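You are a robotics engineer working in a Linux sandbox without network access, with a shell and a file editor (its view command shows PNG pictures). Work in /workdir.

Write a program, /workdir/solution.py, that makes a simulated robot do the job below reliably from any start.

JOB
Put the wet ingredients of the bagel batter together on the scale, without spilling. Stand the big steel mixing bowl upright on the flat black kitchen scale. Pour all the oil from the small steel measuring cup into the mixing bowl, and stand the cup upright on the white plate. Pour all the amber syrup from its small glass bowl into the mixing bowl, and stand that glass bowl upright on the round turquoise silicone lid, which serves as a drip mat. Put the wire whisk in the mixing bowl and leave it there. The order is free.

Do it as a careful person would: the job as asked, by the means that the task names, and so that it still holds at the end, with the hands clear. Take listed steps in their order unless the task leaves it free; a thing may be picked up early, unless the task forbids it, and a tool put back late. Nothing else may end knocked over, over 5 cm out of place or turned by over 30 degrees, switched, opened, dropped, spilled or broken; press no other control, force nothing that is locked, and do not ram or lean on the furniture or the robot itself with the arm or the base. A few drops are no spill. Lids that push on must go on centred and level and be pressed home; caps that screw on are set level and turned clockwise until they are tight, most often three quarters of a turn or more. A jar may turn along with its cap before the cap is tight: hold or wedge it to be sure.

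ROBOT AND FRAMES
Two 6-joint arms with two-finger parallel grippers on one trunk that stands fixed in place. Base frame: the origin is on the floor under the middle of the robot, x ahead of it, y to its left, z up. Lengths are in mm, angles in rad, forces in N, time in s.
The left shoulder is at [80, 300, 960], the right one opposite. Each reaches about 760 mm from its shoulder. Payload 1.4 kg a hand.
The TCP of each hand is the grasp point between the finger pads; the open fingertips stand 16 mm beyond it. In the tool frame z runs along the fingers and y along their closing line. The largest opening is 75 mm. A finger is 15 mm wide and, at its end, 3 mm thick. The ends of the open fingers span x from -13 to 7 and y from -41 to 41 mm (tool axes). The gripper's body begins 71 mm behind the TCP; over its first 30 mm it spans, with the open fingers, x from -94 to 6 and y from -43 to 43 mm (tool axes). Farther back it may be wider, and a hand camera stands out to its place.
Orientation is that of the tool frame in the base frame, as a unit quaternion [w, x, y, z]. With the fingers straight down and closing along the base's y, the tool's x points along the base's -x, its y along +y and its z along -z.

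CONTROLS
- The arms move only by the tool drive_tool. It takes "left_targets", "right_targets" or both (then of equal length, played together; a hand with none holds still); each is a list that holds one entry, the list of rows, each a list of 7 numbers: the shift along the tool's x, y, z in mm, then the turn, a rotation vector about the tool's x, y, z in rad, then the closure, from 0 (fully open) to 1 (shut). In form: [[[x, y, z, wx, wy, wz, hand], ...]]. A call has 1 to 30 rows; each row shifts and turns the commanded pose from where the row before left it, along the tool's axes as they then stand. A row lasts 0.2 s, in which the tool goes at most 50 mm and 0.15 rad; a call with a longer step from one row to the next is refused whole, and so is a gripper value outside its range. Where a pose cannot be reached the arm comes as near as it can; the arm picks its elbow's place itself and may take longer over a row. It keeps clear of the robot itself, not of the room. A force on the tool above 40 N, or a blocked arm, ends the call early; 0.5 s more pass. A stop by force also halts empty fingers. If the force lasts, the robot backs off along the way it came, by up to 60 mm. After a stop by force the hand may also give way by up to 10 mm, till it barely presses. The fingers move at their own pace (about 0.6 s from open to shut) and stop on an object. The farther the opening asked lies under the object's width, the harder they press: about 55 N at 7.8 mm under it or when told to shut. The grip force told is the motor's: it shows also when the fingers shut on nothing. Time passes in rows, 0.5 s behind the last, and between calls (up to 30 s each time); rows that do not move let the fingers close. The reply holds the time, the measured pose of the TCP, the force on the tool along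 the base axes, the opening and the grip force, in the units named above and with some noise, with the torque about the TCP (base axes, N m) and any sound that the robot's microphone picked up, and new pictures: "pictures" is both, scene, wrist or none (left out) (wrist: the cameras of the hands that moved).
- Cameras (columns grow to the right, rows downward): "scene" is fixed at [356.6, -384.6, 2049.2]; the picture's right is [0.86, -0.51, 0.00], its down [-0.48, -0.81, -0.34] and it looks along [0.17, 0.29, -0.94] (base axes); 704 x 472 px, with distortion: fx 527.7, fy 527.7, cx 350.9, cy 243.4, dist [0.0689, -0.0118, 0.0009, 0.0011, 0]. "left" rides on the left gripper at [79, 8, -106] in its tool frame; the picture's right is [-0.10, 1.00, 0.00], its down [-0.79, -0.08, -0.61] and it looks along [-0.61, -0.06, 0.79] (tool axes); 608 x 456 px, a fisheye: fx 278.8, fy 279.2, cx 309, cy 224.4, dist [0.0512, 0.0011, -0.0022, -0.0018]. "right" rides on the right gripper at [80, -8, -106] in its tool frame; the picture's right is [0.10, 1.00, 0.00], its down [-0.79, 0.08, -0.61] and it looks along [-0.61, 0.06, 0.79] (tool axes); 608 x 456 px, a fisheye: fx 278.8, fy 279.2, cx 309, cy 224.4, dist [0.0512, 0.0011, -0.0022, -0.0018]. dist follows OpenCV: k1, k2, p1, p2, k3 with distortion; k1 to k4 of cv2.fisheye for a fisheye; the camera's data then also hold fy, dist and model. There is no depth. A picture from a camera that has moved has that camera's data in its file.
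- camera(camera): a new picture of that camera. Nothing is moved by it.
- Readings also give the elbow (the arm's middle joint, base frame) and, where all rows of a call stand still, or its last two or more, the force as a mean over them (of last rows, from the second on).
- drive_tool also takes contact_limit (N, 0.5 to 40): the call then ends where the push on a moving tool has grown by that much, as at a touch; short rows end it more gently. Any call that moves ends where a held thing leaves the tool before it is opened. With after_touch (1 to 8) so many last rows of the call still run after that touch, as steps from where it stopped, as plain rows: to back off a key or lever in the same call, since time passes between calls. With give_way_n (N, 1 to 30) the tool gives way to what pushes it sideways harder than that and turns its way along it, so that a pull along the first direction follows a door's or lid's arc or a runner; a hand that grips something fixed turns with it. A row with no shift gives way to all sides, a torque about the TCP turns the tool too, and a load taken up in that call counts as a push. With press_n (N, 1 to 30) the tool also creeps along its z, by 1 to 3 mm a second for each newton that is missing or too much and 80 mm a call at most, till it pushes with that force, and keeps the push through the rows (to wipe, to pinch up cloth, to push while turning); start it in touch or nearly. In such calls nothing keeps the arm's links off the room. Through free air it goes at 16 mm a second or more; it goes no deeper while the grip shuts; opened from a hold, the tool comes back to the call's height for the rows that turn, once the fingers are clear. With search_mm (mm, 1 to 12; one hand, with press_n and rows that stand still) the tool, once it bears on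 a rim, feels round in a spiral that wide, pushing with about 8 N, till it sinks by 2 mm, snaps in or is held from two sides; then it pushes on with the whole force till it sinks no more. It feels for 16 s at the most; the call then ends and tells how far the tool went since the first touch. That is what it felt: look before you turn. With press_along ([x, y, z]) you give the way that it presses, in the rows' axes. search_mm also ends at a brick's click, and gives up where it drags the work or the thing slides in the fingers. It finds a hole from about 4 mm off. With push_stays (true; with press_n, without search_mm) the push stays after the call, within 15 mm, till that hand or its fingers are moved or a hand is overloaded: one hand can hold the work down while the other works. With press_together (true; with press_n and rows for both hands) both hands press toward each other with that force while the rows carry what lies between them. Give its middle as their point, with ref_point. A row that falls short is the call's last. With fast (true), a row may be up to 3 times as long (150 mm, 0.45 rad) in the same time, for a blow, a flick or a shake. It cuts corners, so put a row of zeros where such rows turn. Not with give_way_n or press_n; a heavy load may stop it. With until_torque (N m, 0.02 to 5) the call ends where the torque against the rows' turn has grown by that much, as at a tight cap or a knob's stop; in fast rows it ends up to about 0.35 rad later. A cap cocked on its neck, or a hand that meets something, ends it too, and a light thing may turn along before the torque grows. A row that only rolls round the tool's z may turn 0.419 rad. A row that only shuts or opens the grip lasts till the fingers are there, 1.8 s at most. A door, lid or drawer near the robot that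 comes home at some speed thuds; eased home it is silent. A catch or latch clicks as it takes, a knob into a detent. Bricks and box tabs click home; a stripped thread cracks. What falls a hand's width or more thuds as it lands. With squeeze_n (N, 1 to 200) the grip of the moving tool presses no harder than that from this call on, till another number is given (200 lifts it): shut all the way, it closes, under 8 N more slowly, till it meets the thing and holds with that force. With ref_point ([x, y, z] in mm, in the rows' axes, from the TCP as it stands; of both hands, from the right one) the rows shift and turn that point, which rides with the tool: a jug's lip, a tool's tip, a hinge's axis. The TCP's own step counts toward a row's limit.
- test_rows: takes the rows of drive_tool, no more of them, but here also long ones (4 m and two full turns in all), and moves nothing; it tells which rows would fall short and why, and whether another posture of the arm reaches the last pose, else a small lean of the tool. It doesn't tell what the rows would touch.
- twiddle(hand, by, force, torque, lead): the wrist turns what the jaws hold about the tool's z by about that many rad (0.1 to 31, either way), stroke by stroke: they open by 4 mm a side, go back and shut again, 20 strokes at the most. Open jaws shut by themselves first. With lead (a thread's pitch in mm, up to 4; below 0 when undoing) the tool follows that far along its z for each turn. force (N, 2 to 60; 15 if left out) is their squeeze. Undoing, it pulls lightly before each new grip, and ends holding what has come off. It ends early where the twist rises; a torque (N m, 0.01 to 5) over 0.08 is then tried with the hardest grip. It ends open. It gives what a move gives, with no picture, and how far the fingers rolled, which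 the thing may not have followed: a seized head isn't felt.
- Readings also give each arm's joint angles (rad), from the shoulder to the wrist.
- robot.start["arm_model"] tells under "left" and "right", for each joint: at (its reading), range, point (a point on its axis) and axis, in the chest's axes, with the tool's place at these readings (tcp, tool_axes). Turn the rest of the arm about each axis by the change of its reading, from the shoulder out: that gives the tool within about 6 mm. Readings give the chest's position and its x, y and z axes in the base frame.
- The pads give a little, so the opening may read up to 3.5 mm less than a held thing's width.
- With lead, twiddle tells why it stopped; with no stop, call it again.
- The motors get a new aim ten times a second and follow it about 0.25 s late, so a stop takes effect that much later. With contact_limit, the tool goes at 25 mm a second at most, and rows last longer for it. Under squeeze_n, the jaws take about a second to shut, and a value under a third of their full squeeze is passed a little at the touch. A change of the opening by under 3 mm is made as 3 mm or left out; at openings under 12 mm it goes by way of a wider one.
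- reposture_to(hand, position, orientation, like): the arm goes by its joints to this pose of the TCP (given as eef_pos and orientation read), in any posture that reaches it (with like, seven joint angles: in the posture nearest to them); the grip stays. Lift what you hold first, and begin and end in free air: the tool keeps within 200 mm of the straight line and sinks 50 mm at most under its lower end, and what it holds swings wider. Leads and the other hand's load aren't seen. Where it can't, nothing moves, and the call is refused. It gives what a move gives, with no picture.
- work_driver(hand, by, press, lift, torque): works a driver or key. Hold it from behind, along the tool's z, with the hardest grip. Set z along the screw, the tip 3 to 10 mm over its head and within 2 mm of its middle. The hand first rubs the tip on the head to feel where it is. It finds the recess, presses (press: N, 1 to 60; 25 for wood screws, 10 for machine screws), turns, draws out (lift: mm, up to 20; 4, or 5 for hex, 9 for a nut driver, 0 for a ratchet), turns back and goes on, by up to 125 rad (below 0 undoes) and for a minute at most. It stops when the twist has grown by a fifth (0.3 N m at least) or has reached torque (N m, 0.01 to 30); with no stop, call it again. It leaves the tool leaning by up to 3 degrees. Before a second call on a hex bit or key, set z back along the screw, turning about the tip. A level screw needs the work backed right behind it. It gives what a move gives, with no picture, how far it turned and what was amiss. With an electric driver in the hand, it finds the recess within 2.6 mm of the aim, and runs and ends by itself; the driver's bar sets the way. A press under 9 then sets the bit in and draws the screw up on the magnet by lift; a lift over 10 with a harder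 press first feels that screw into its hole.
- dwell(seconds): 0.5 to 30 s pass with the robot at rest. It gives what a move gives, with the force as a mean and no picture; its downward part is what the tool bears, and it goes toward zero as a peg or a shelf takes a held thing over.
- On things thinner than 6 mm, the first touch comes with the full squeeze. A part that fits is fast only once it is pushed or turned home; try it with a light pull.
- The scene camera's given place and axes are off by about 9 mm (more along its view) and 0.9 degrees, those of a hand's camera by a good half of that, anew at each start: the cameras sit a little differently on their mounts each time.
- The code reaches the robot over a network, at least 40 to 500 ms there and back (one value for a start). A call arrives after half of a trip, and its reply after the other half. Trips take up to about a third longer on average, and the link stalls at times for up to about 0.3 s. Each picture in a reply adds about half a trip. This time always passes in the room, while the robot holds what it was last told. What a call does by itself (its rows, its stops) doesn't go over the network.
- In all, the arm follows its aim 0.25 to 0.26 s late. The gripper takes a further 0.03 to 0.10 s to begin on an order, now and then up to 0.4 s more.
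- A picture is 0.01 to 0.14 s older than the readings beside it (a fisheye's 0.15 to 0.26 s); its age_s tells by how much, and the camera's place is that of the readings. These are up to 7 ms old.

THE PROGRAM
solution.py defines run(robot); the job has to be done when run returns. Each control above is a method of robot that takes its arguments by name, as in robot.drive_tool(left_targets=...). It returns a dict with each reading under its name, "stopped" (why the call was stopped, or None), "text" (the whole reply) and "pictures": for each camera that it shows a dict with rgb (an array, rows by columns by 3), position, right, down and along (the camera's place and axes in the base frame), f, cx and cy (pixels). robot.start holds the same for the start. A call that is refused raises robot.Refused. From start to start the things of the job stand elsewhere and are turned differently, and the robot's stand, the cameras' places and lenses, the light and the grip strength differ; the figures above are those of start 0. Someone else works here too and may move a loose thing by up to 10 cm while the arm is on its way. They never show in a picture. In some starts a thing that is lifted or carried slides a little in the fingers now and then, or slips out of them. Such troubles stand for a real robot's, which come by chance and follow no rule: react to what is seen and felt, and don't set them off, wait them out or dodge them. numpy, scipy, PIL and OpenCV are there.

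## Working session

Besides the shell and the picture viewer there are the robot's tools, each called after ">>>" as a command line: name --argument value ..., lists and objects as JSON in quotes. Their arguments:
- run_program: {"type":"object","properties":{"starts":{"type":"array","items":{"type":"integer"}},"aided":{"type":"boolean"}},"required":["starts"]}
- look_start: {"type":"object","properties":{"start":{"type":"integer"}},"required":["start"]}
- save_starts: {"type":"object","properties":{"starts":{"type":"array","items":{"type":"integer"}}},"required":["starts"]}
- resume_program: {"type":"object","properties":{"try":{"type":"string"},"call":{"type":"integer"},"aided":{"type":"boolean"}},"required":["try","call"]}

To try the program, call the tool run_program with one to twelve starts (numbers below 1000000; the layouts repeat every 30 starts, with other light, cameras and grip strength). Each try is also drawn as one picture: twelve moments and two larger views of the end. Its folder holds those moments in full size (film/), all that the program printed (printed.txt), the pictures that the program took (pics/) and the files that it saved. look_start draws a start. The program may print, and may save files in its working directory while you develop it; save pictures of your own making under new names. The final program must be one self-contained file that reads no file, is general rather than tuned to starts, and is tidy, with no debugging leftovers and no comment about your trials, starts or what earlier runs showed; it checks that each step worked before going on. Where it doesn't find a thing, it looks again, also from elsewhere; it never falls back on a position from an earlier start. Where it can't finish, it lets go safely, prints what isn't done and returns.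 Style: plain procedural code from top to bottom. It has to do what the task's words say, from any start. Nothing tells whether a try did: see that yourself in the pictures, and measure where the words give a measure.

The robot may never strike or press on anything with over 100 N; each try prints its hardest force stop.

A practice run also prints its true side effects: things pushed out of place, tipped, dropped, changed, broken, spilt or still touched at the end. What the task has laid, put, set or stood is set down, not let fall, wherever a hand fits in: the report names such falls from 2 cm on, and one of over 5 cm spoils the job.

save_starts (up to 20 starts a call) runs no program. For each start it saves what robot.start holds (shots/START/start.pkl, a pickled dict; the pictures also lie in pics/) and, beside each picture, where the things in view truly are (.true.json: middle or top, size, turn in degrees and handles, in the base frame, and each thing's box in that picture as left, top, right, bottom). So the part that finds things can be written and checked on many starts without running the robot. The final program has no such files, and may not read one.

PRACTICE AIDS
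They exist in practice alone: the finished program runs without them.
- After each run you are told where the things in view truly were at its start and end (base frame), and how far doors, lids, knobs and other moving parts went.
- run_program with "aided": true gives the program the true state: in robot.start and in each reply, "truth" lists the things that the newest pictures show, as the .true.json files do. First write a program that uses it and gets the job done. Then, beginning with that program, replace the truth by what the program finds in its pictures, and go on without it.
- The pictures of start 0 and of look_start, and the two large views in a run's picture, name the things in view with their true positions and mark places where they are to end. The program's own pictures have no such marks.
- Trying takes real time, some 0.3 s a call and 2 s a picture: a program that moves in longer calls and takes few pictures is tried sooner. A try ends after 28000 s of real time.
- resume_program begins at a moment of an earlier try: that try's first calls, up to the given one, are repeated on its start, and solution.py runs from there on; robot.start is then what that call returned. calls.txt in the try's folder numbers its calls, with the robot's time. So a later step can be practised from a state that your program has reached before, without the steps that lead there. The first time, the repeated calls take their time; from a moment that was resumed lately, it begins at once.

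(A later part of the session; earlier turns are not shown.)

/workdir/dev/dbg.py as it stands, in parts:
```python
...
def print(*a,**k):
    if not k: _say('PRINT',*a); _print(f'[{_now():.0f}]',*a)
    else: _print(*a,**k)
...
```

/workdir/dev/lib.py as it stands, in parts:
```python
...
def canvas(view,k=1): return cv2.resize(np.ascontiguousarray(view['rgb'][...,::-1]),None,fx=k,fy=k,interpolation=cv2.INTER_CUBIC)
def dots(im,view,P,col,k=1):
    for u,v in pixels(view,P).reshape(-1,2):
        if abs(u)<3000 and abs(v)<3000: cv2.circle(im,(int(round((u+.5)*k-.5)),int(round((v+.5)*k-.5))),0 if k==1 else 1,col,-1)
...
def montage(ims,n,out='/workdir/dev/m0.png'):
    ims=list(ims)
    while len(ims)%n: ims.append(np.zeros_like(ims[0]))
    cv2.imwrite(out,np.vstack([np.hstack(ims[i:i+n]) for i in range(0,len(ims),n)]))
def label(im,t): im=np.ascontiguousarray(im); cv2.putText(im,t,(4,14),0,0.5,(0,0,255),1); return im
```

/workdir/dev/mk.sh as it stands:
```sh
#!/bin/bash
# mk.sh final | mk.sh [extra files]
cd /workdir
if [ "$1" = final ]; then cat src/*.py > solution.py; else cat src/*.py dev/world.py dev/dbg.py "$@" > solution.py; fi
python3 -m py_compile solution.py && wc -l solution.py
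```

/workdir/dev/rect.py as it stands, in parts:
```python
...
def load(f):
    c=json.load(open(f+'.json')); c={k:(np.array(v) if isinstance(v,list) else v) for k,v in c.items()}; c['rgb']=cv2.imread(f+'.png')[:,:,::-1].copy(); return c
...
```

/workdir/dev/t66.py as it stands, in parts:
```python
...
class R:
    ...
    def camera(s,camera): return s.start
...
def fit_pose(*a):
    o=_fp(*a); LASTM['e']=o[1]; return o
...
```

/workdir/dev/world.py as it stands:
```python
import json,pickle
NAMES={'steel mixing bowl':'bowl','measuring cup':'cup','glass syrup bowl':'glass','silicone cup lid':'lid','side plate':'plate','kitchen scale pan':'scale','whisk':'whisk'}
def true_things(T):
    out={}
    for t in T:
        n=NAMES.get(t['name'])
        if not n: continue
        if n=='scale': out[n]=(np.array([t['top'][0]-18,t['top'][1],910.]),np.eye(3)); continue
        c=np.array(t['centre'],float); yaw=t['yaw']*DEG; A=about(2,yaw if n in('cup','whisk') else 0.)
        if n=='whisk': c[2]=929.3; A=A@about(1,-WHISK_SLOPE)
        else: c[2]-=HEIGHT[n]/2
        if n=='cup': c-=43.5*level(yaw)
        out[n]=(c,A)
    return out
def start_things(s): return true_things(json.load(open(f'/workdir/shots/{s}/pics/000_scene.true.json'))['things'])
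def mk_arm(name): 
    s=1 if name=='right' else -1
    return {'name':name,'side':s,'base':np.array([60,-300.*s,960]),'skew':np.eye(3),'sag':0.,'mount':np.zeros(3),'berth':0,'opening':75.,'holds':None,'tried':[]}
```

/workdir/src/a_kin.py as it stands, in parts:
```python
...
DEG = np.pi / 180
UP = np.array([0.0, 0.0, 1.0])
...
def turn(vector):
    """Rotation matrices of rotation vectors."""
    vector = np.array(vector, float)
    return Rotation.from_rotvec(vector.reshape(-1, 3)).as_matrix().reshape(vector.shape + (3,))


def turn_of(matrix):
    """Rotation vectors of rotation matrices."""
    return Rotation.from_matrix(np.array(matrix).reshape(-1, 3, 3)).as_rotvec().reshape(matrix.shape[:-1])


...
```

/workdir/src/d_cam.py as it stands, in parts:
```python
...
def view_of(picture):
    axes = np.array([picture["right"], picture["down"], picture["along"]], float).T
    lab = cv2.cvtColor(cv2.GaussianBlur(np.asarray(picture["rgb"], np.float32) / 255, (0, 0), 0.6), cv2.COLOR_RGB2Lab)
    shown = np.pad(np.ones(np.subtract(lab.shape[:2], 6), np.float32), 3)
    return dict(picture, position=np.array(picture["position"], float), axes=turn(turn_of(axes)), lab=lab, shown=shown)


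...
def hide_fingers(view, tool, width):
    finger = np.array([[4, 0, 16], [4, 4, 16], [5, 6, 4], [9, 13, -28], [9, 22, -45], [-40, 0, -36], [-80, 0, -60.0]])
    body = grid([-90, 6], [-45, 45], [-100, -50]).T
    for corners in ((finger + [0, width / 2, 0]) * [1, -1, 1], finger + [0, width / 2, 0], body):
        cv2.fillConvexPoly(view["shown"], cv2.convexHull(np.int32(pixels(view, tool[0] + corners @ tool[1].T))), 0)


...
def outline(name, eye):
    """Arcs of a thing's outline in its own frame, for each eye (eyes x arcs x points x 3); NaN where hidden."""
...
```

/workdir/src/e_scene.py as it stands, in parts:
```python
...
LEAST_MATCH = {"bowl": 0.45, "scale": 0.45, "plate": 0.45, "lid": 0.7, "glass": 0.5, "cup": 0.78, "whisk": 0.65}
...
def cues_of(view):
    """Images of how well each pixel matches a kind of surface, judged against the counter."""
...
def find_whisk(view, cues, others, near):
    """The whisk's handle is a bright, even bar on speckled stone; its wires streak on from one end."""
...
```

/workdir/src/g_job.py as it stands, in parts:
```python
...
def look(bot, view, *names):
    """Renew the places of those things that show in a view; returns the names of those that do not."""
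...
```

View /workdir/dev/m0.png

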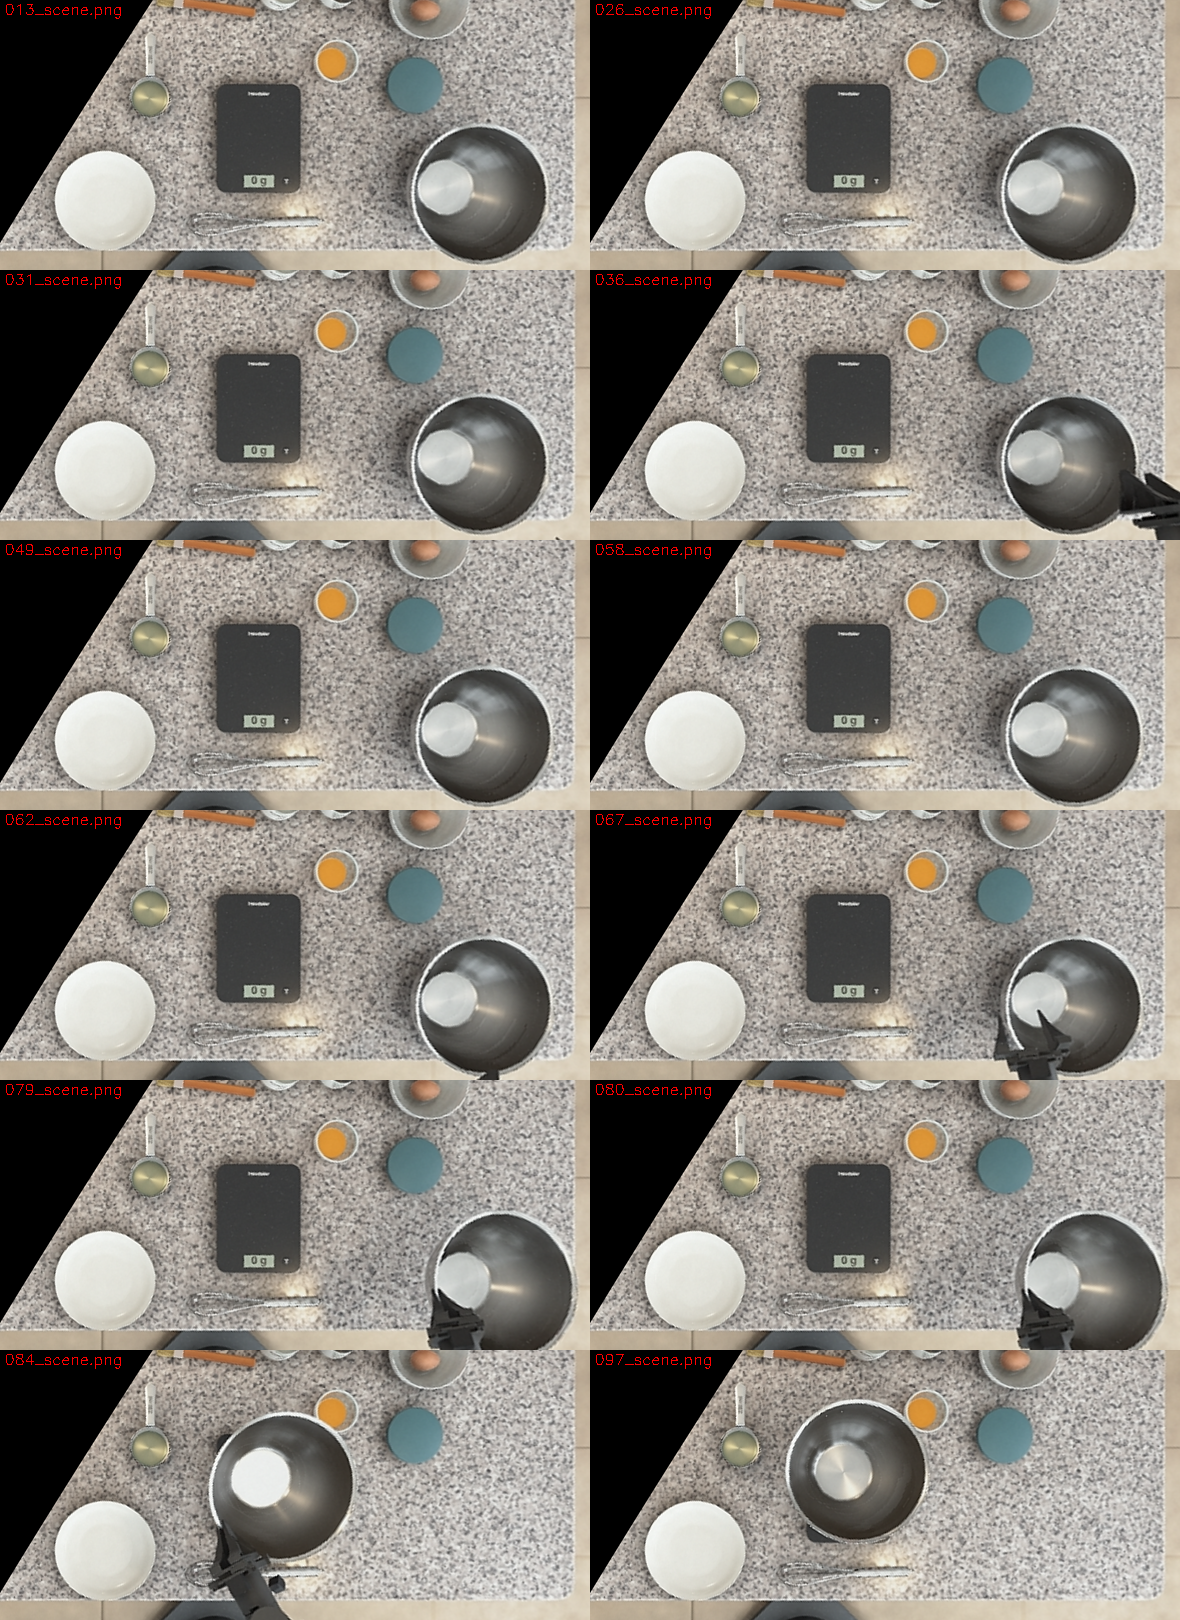

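View /workdir/dev/m1.png

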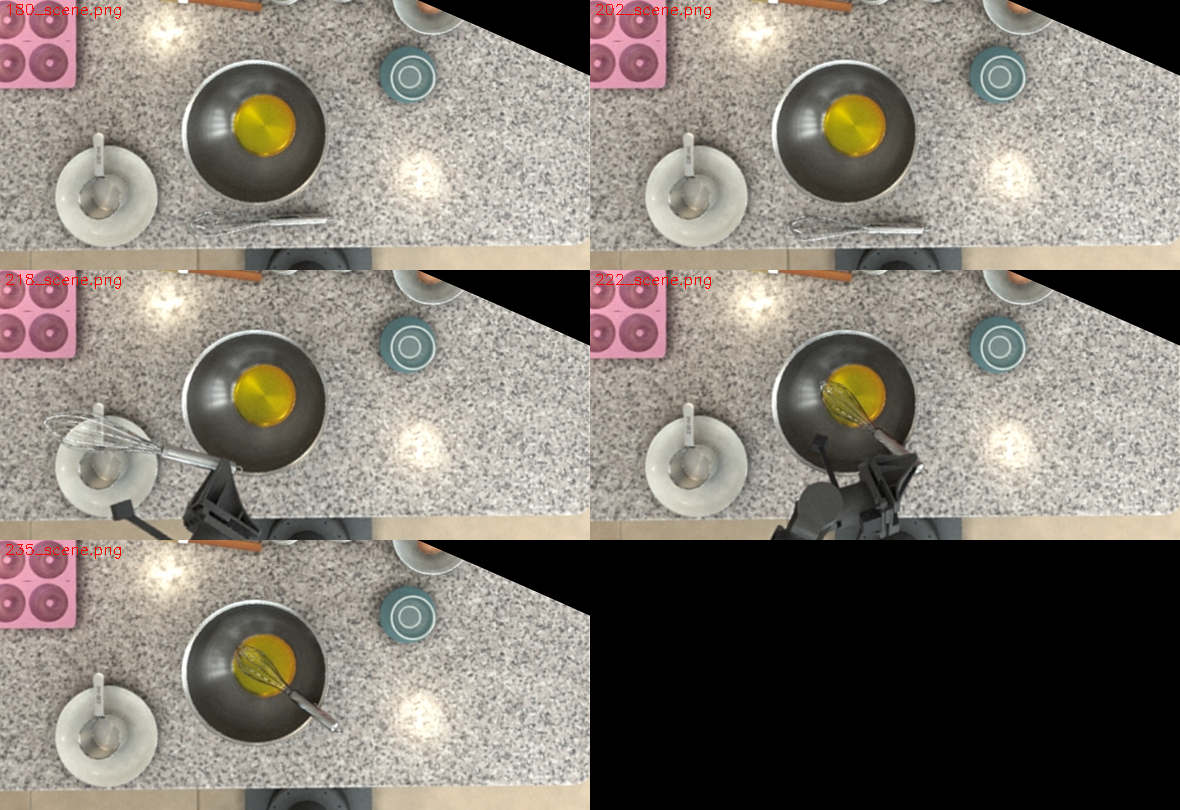

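View /workdir/dev/m2.png

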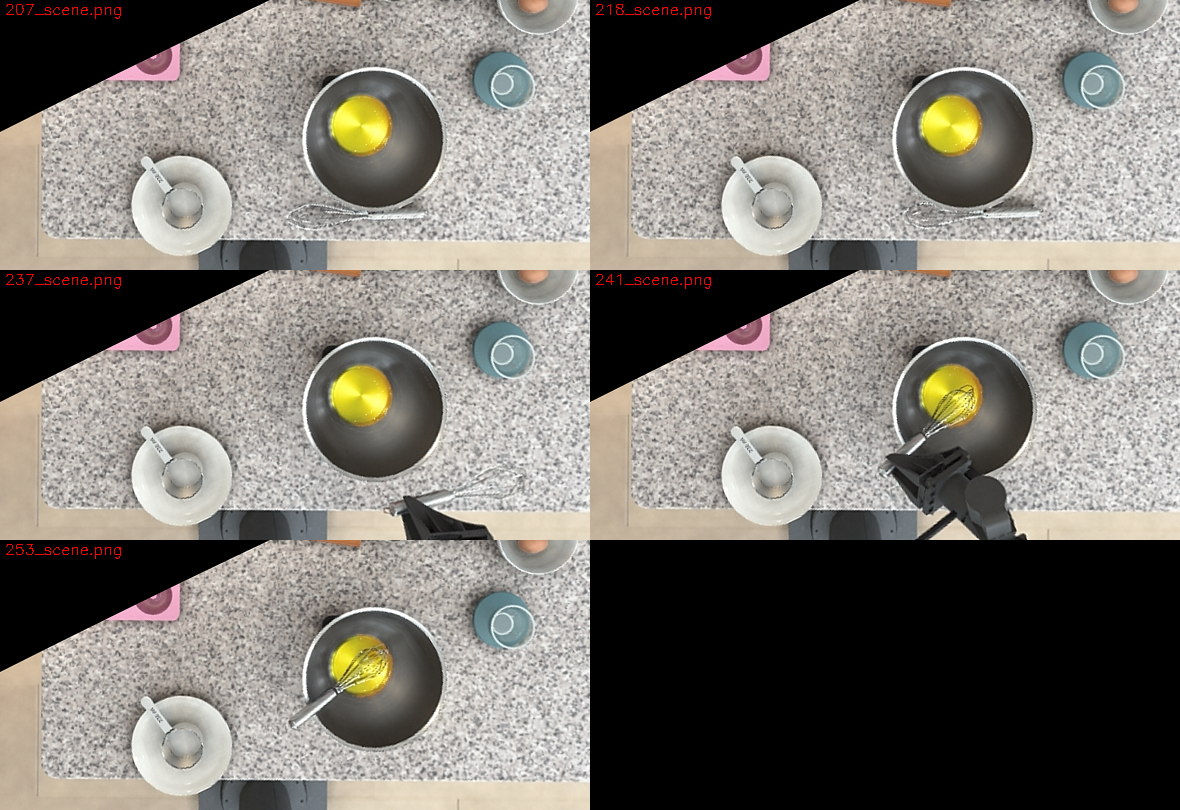

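```bash
cd /workdir; sed -n 24,46p runs/045_start209/calls.txt | tr '\n' ';'; cat > solution.py <<'E'
def run(robot):
    s = robot.start
    print({k: v for k, v in s.items() if k.startswith("right")})
    r = robot.camera(camera="right")
    print([t for t in r.get("truth", []) if "mixing" in t["name"]])
    robot.camera(camera="scene")
E
python3 - <<'E'
exec(open('/workdir/dev/lib.py').read())
import json
f='/workdir/runs/045_start209/pics/013_scene.png'
v=view_of(dict(json.load(open(f[:-4]+'.json')),rgb=cv2.imread(f)[...,::-1]))
bot={'things':{},'arms':[],'emptied':set()}
print(look(bot,v,*LEAST_MATCH)); print({k:p[0].round() for k,p in bot['things'].items()})
print(find_whisk(v,cues_of(v),bot['things'],None))
E
```

```text
24 91.0 s drive_tool;25 103.7 s drive_tool;26 104.8 s drive_tool;27 104.9 s camera;28 107.3 s drive_tool;29 109.0 s drive_tool;30 110.4 s drive_tool;31 111.3 s drive_tool;32 112.3 s drive_tool;33 114.3 s drive_tool;34 116.2 s drive_tool;35 118.6 s drive_tool;36 121.5 s drive_tool;37 122.3 s reposture_to;38 122.3 s camera;39 135.1 s drive_tool;40 136.2 s drive_tool;41 137.0 s drive_tool;42 146.7 s drive_tool;43 147.9 s drive_tool;44 148.6 s reposture_to;45 148.7 s camera;46 179.5 s drive_tool;['whisk']
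{'bowl': array([ 504., -321.,  910.]), 'scale': array([603.,  63., 910.]), 'plate': array([477., 370., 910.]), 'lid': array([ 709., -253.,  910.]), 'glass': array([754., -85., 910.]), 'cup': array([683., 282., 910.])}
((array([438.2,  -6. , 929.3]), array([[ 0.2,  1. , -0. ],
       [-1. ,  0.2,  0.1],
       [ 0.1,  0. ,  1. ]])), np.float32(0.62933075))
```

>>> resume_program --try "045_start209" --call 33 --aided true

```text
start 209: the program ran to its end; ended at 114 s after 2 calls; force stops 0; side effects: mixing bowl is still touched; picture: runs/049_start209/film.png
truly, at the start (base frame, mm): steel mixing bowl middle [511.0, -347.0, 972.0], turned 86.0 degrees; kitchen scale pan top [628.0, 40.0, 928.0], turned -90.0 degrees; measuring cup middle [732.0, 260.0, 936.0], turned 0.0 degrees; side plate middle [485.0, 348.0, 920.0], turned 135.0 degrees; glass syrup bowl middle [763.0, -106.0, 935.0], turned 173.0 degrees; silicone cup lid middle [719.0, -278.0, 920.0], turned 92.0 degrees; whisk middle [440.0, 50.0, 937.0], turned 90.0 degrees; kitchen scale tare button middle [524.0, -15.0, 929.0], slid to -0.0 (shut 0.0, open 2.0); kitchen scale middle [610.0, 40.0, 919.0], turned -90.0 degrees; baking unit top drawer middle [609.0, 350.0, 723.0], slid to 0.0 (shut 0.0, open 380.0)
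truly, at the end (base frame, mm): steel mixing bowl middle [506.0, -350.0, 975.0], turned 91.0 degrees; kitchen scale pan top [628.0, 40.0, 928.0], turned -90.0 degrees; measuring cup middle [732.0, 260.0, 936.0], turned 0.0 degrees; side plate middle [485.0, 348.0, 920.0], turned 135.0 degrees; glass syrup bowl middle [763.0, -106.0, 935.0], turned 173.0 degrees; silicone cup lid middle [719.0, -278.0, 920.0], turned 92.0 degrees; whisk middle [440.0, 50.0, 937.0], turned 90.0 degrees; bowl cupboard drawer middle [609.0, -275.0, 734.0], slid to 0.0 (shut 0.0, open 380.0); egg middle [870.0, -292.0, 936.0], turned 167.0 degrees; egg bowl middle [885.0, -290.0, 935.0], turned -90.0 degrees; kitchen scale tare button middle [524.0, -15.0, 929.0], slid to -0.0 (shut 0.0, open 2.0)
truly, parts that move: kitchen scale tare button slides from 0 (shut) to 2 (open) mm: -0 at the start, -0 to -0 on the way, -0 at the end; baking unit top drawer slides from 0 (shut) to 380 (open) mm: 0 at the start, 0 to 0 on the way, 0 at the end; bowl cupboard drawer slides from 0 (shut) to 380 (open) mm: 0 at the start, 0 to 0 on the way, 0 at the end
{'right_eef_pos': [507.1, -447.4, 1012.6], 'right_orientation': [0.514, 0.162, 0.837, 0.094], 'right_wrist_force': [-2.5, -0.3, 1.5], 'right_mean force': [-1.72, 0.25, 1.94], 'right_ft_torque': [-0.02, 0.07, 0.04], 'right_grip_width': 0.0, 'right_gripper_force': 42.7, 'right_joint angles': [-0.471, 0.105, 0.0, 1.953, 0.031, 1.164, 0.15], 'right_elbow': [102.0, -322.0, 1223.2], "right joints allow a turn about the tool's z of": [1.92, -2.269]}
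[{'name': 'steel mixing bowl', 'centre': [506.0, -350.0, 975.0], 'size': [260.0, 256.0, 125.0], 'yaw': 91.0, 'tilt': 3, 'foot_top_z': [903.0, 1046.0]}]
```

```bash
cd /workdir; ls runs/049_start209/pics; python3 - <<'E'
exec(open('/workdir/dev/lib.py').read())
fs=sorted(glob.glob('/workdir/runs/049_start209/pics/*_right.png'))
a=cv2.imread(fs[-1]); b=cv2.imread('/workdir/runs/045_start209/pics/032_right.png'); c=cv2.imread('/workdir/runs/045_start209/pics/078_right.png')
montage([label(b,'far view'),label(a,'shut, width 0'),label(c,'second grip')],2)
E
grep -h "hold bowl" runs/04[478]_start*/dbg.txt | awk '{for(i=1;i<=NF;i++) if($i=="w") print $(i+1)}' | sort -n | tr '\n' ' '
```

```text
045_right.json
045_right.png
046_scene.json
046_scene.png
6.0 6.0 6.0 6.0 6.0 6.0 6.0 6.1 6.1 6.1 6.1 6.1 6.2 6.2 6.2 6.3 6.3 6.3 6.3 6.4 6.4 6.5 6.5 6.5 6.5 6.5 6.6 6.6 6.8 6.8 7.0 7.0 7.0 7.0 7.0 7.0 7.2 7.2 7.2 7.2 7.2 7.2 7.2 7.3 7.3 7.3 7.3 7.3 7.3 7.4 7.4 7.7 7.7 7.7 7.7 7.7 7.8 7.8 7.8 7.8 7.9 7.9 7.9 7.9 8.0 8.0 8.0 8.0 12.5 12.5 12.5 12.5 12.6 12.6 12.8 12.8 12.8 12.8 12.8 12.8 13.0 13.0 13.0 13.2 13.2 13.2 13.4 13.4 13.4 14.0 14.0 14.1 14.1 14.3 14.3 14.8 14.8 15.6 15.6 
```

View /workdir/dev/m0.png

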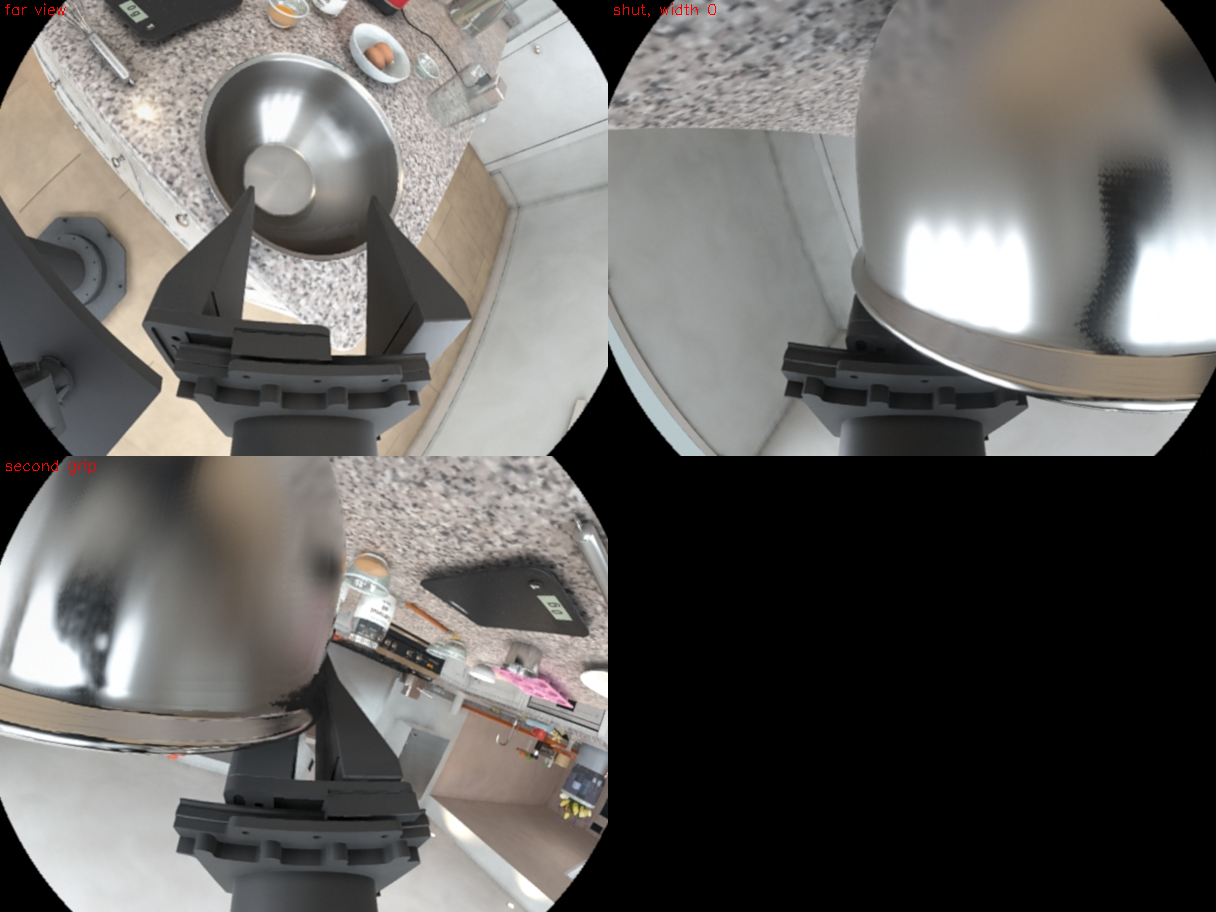

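```bash
cd /workdir; dev/mk.sh; cat runs/045_start209/pics/032_right.json; cat > dev/t80.py <<'E'
exec(open('/workdir/dev/lib.py').read())
import json
f='/workdir/runs/045_start209/pics/032_right.png'
v=view_of(dict(json.load(open(f[:-4]+'.json')),rgb=cv2.imread(f)[...,::-1]))
camaxes=np.array([[0.10,1,0],[-0.79,0.08,-0.61],[-0.61,0.06,0.79]]).T; camaxes=turn(turn_of(camaxes))
R=v['axes']@camaxes.T; P=v['position']-R@[80,-8,-106]
v['position']=v['position']-2*UP; P=P-2*UP
hide_fingers(v,(P,R),62)
guess=(np.array([504.,-321,910]),np.eye(3))
ims=[]
def show(pose,t):
    im=canvas(v); at,ax=pose
    arcs=outline('bowl',(ax.T@(v['position']-at))[None])[0]@ax.T+at
    dots(im,v,arcs[np.isfinite(arcs).all(-1)],(0,0,255)); ims.append(label(im,t))
show(guess,'guess')
for sp in [(16,16,6,3,3,0),(24,24,6,3,3,0),(30,30,8,4,4,0)]:
    (at,ax),c=fit_pose(v,'bowl',guess,sp,P)
    r=turn(np.cross(ax[:,2],UP)); sh=P+r@(at-P)-guess[0]
    print(sp,round(c,2),sh,turn_of(r)/DEG); show((at,ax),str(sp))
montage(ims,2)
E
python3 dev/t80.py
```

```text
1520 solution.py
{"position": [327.9, -335.5, 1271.9], "right": [0.6285, -0.6455, 0.4341], "down": [-0.6586, -0.7385, -0.1446], "along": [0.4139, -0.1951, -0.8892], "f": 278.8, "cx": 309.0, "cy": 224.4, "fy": 279.2, "dist": [0.0512, 0.0011, -0.0022, -0.0018], "model": "fisheye", "age_s": 0.233}(16, 16, 6, 3, 3, 0) 0.52 [19.8 -7.6 -7.2] [ 2.2 -3.   0. ]
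(24, 24, 6, 3, 3, 0) 0.52 [19.2 -7.9 -7.5] [ 2.1 -2.9  0. ]
(30, 30, 8, 4, 4, 0) 0.53 [20.8 -6.9 -9.8] [ 2.  -2.9  0. ]
```

View /workdir/dev/m0.png

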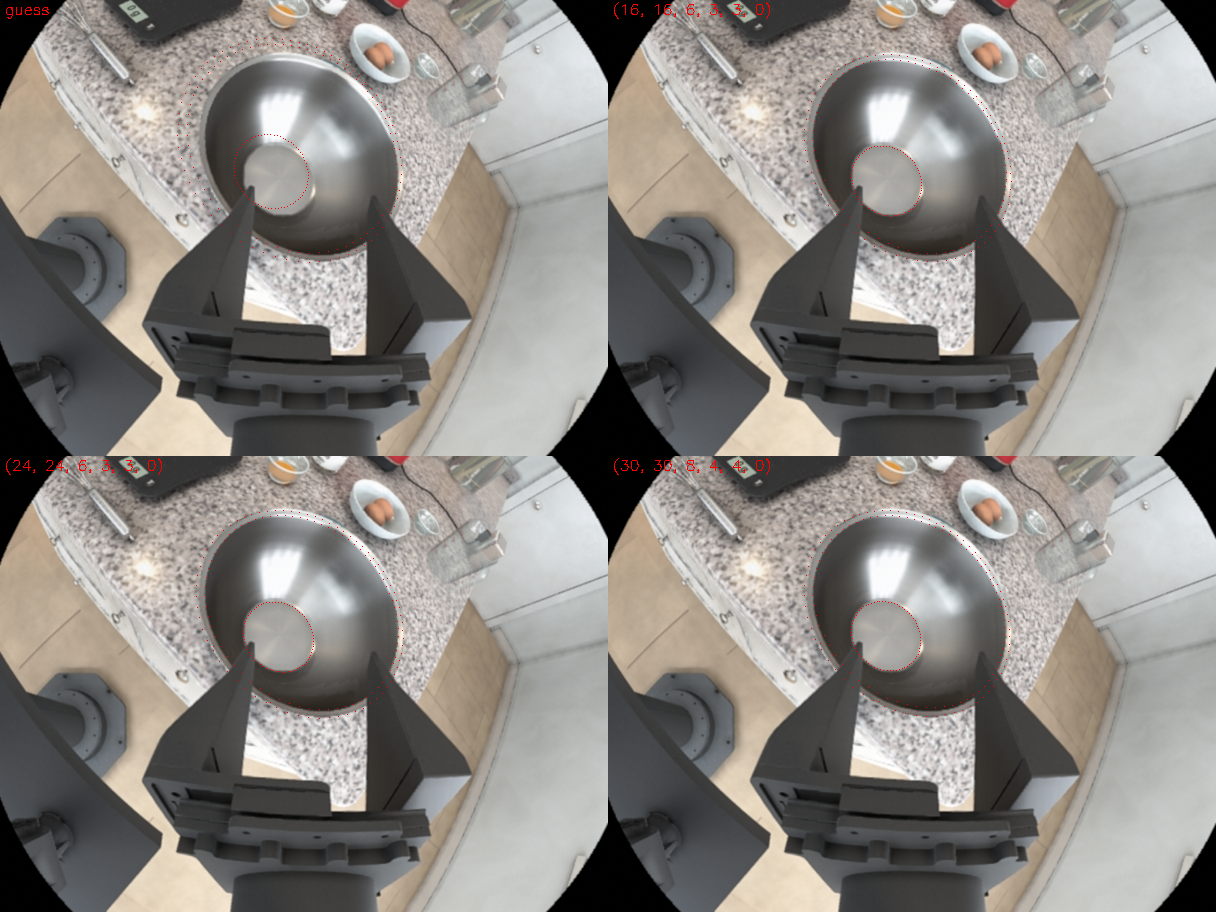

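```bash
cd /workdir; ls -d runs/03[5-9]_* runs/04[4-8]_* | wc -l; cat runs/03[5-9]_*/printed.txt runs/04[4-8]_*/printed.txt | sed 's/^\[[0-9]*\] //; s/row [0-9]*/row N/' | sort | uniq -c | sort -rn; grep -l "find radi whisk.*NONE" runs/04[4-8]_*/dbg.txt; grep -c LOOK_FROM runs/04[478]_*/dbg.txt | grep -v ":0"; grep -h "find radi whisk" runs/04[478]_*/dbg.txt | awk '{for(i=1;i<=NF;i++) if($i=="match") print $(i+1)}' | sort -n | uniq -c | head -20 | tr '\n' ';'
```

```text
65
     60 All four steps are done.
     10 Setback: the whisk does not show where it was
      5 Setback: the right arm did not get through
      1 the right arm did not get through time: 614.4
      1 left_orientation: [0.462, -0.321, 0.806, 0.182]
      1 left_eef_pos: [254.1, 480.8, 1220.6]
      1 lef
      1 Setback: the right arm: stopped in row N (right hand): the held thing left the tool; the commanded pose is now the measured one
      1 Setback: the right arm: it did not get through
      1 Setback: the left arm: stopped in row N (left hand): the held thing left the tool; the commanded pose is now the measured one
      1 Setback: the left arm did not get through
      1 Setback: the fingers missed the bowl
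      1 Not done: put the whisk in the mixing bowl
      1 Not done: pour the oil and stand its cup on the plate
      1 99.4 6.2 58.0 [454.9, -167.9, 1076.2] [2.9, 2.6, -1.2] [476.0, -282.0, 1008.0] 8 -168.0
      1 97.4 6.2 58.0 [458.8, -165.6, 1063.7] [3.7, 1.5, -1.3] [478.0, -281.0, 998.0] 6 -168.0
      1 95.4 6.2 58.2 [462.3, -163.9, 1052.0] [2.7, 0.5, -2.7] [481.0, -280.0, 987.0] 5 -168.0
      1 93.4 6.2 57.8 [465.6, -162.8, 1041.0] [2.5, 2.3, -3.6] [483.0, -280.0, 978.0] 3 -168.0
      1 91.5 6.2 57.8 [470.8, -163.0, 1032.6] [2.3, 0.4, -2.8] [488.0, -283.0, 974.0] 1 -168.0
      1 89.5 6.2 58.0 [475.2, -164.4, 1027.9] [1.6, -0.2, -2.6] [492.0, -287.0, 973.0] 1 -168.0
      1 87.5 6.2 [476.1, -164.8, 1026.0] 57.8
      1 620.9 0.0 38.5 [436.0, -253.9, 1006.6] [0.8, 0.3, 0.0] [435.0, -155.0, 937.0] 0 92.0 [910.0, 963.0]
      1 618.1 0.0 38.3 [438.1, -254.1, 990.1] [2.0, -0.4, 0.6] [435.0, -155.0, 937.0] 0 92.0 [910.0, 963.0]
      1 615.4 0.0 38.8 [438.6, -254.3, 975.6] [-0.1, -0.4, -0.4] [435.0, -155.0, 937.0] 0 92.0 [910.0, 963.0]
      1 611.7 20.0 50.3 [440.5, -253.9, 958.5] [2.8, 0.4, -0.7] [436.0, -150.0, 965.0] 8 90.0 [932.0, 998.0]
      1 608.9 20.0 50.2 [440.5, -253.9, 941.4] [3.0, -0.6, -0.3] [436.0, -150.0, 949.0] 5 90.0 [917.0, 981.0]
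      1 606.2 20.0 50.2 [440.9, -252.8, 927.1] [4.8, -0.7, 1.0] [438.0, -149.0, 937.0] 2 90.0 [909.0, 965.0]
      1 603.4 20.0 50.1 [440.3, -253.7, 925.7] [2.9, -1.8, 7.1] [438.0, -150.0, 937.0] 1 90.0 [910.0, 964.0]
      1 600.6 20.0 50.2 [440.7, -253.9, 924.4] [-4.0, -1.6, 12.1] [438.0, -150.0, 937.0] 0 90.0 [910.0, 964.0]
      1 6.2 [{'name': 'steel mixing bowl', 'centre': [493.0, -287.0, 974.0], 'size': [260.0, 256.0, 125.0], 'yaw': -168.0, 'tilt': 2, 'foot_top_z': [906.0, 1042.0]}, {'name': 'glass syrup bowl', 'centre': [725.0, -119.0, 935.0], 'size': [84.0, 84.0, 50.0], 'yaw': -37.0, 'tilt': 0, 'foot_top_z': [910.0, 960.0]}, {'name': 'bowl cupboard drawer', 'centre': [609.0, -275.0, 734.0], 'handles': [[387.0, -275.0, 761.0]], 'moves': 'slides', 'axis': [-1.0, 0.0, 0.0], 'now': 0.0, 'shut_open': [0.0, 380.0]}, {'name': 'egg bowl', 'centre': [885.0, -290.0, 935.0], 'size': [156.0, 156.0, 51.0], 'yaw': -90.0, 'tilt': 0, 'foot_top_z': [910.0, 961.0]}]
      1 105.4 6.2 58.1 [443.0, -174.6, 1112.1] [3.7, 1.3, -1.8] [469.0, -285.0, 1041.0] 13 -169.0
      1 103.4 6.2 58.1 [447.4, -173.1, 1099.8] [2.3, 0.8, -3.6] [472.0, -284.0, 1030.0] 11 -168.0
      1 101.4 6.2 58.0 [451.7, -170.4, 1087.7] [2.7, 2.3, -2.0] [474.0, -283.0, 1019.0] 10 -168.0
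runs/047_start250/dbg.txt
runs/047_start250/dbg.txt:2
      1 0.04;      5 0.05;      2 0.06;      1 0.07;      2 0.09;      1 0.10;      1 0.11;      5 0.12;      1 0.13;      2 0.14;      1 0.15;      4 0.16;      1 0.17;      1 0.18;      2 0.19;      2 0.20;      2 0.22;      1 0.25;      1 0.60;      1 0.65;
```

```bash
cd /workdir; dev/mk.sh final; cmp solution.py runs/046_start231/solution.py && echo "same file as the 11 unaided tries"; python3 -c "
print([(s,s%30) for s in [5015,7106,9117,12328,15239,20430,31411,42722,53794,64805,77716,88837]])"
```

```text
1404 solution.py
same file as the 11 unaided tries
[(5015, 5), (7106, 26), (9117, 27), (12328, 28), (15239, 29), (20430, 0), (31411, 1), (42722, 2), (53794, 4), (64805, 5), (77716, 16), (88837, 7)]
```

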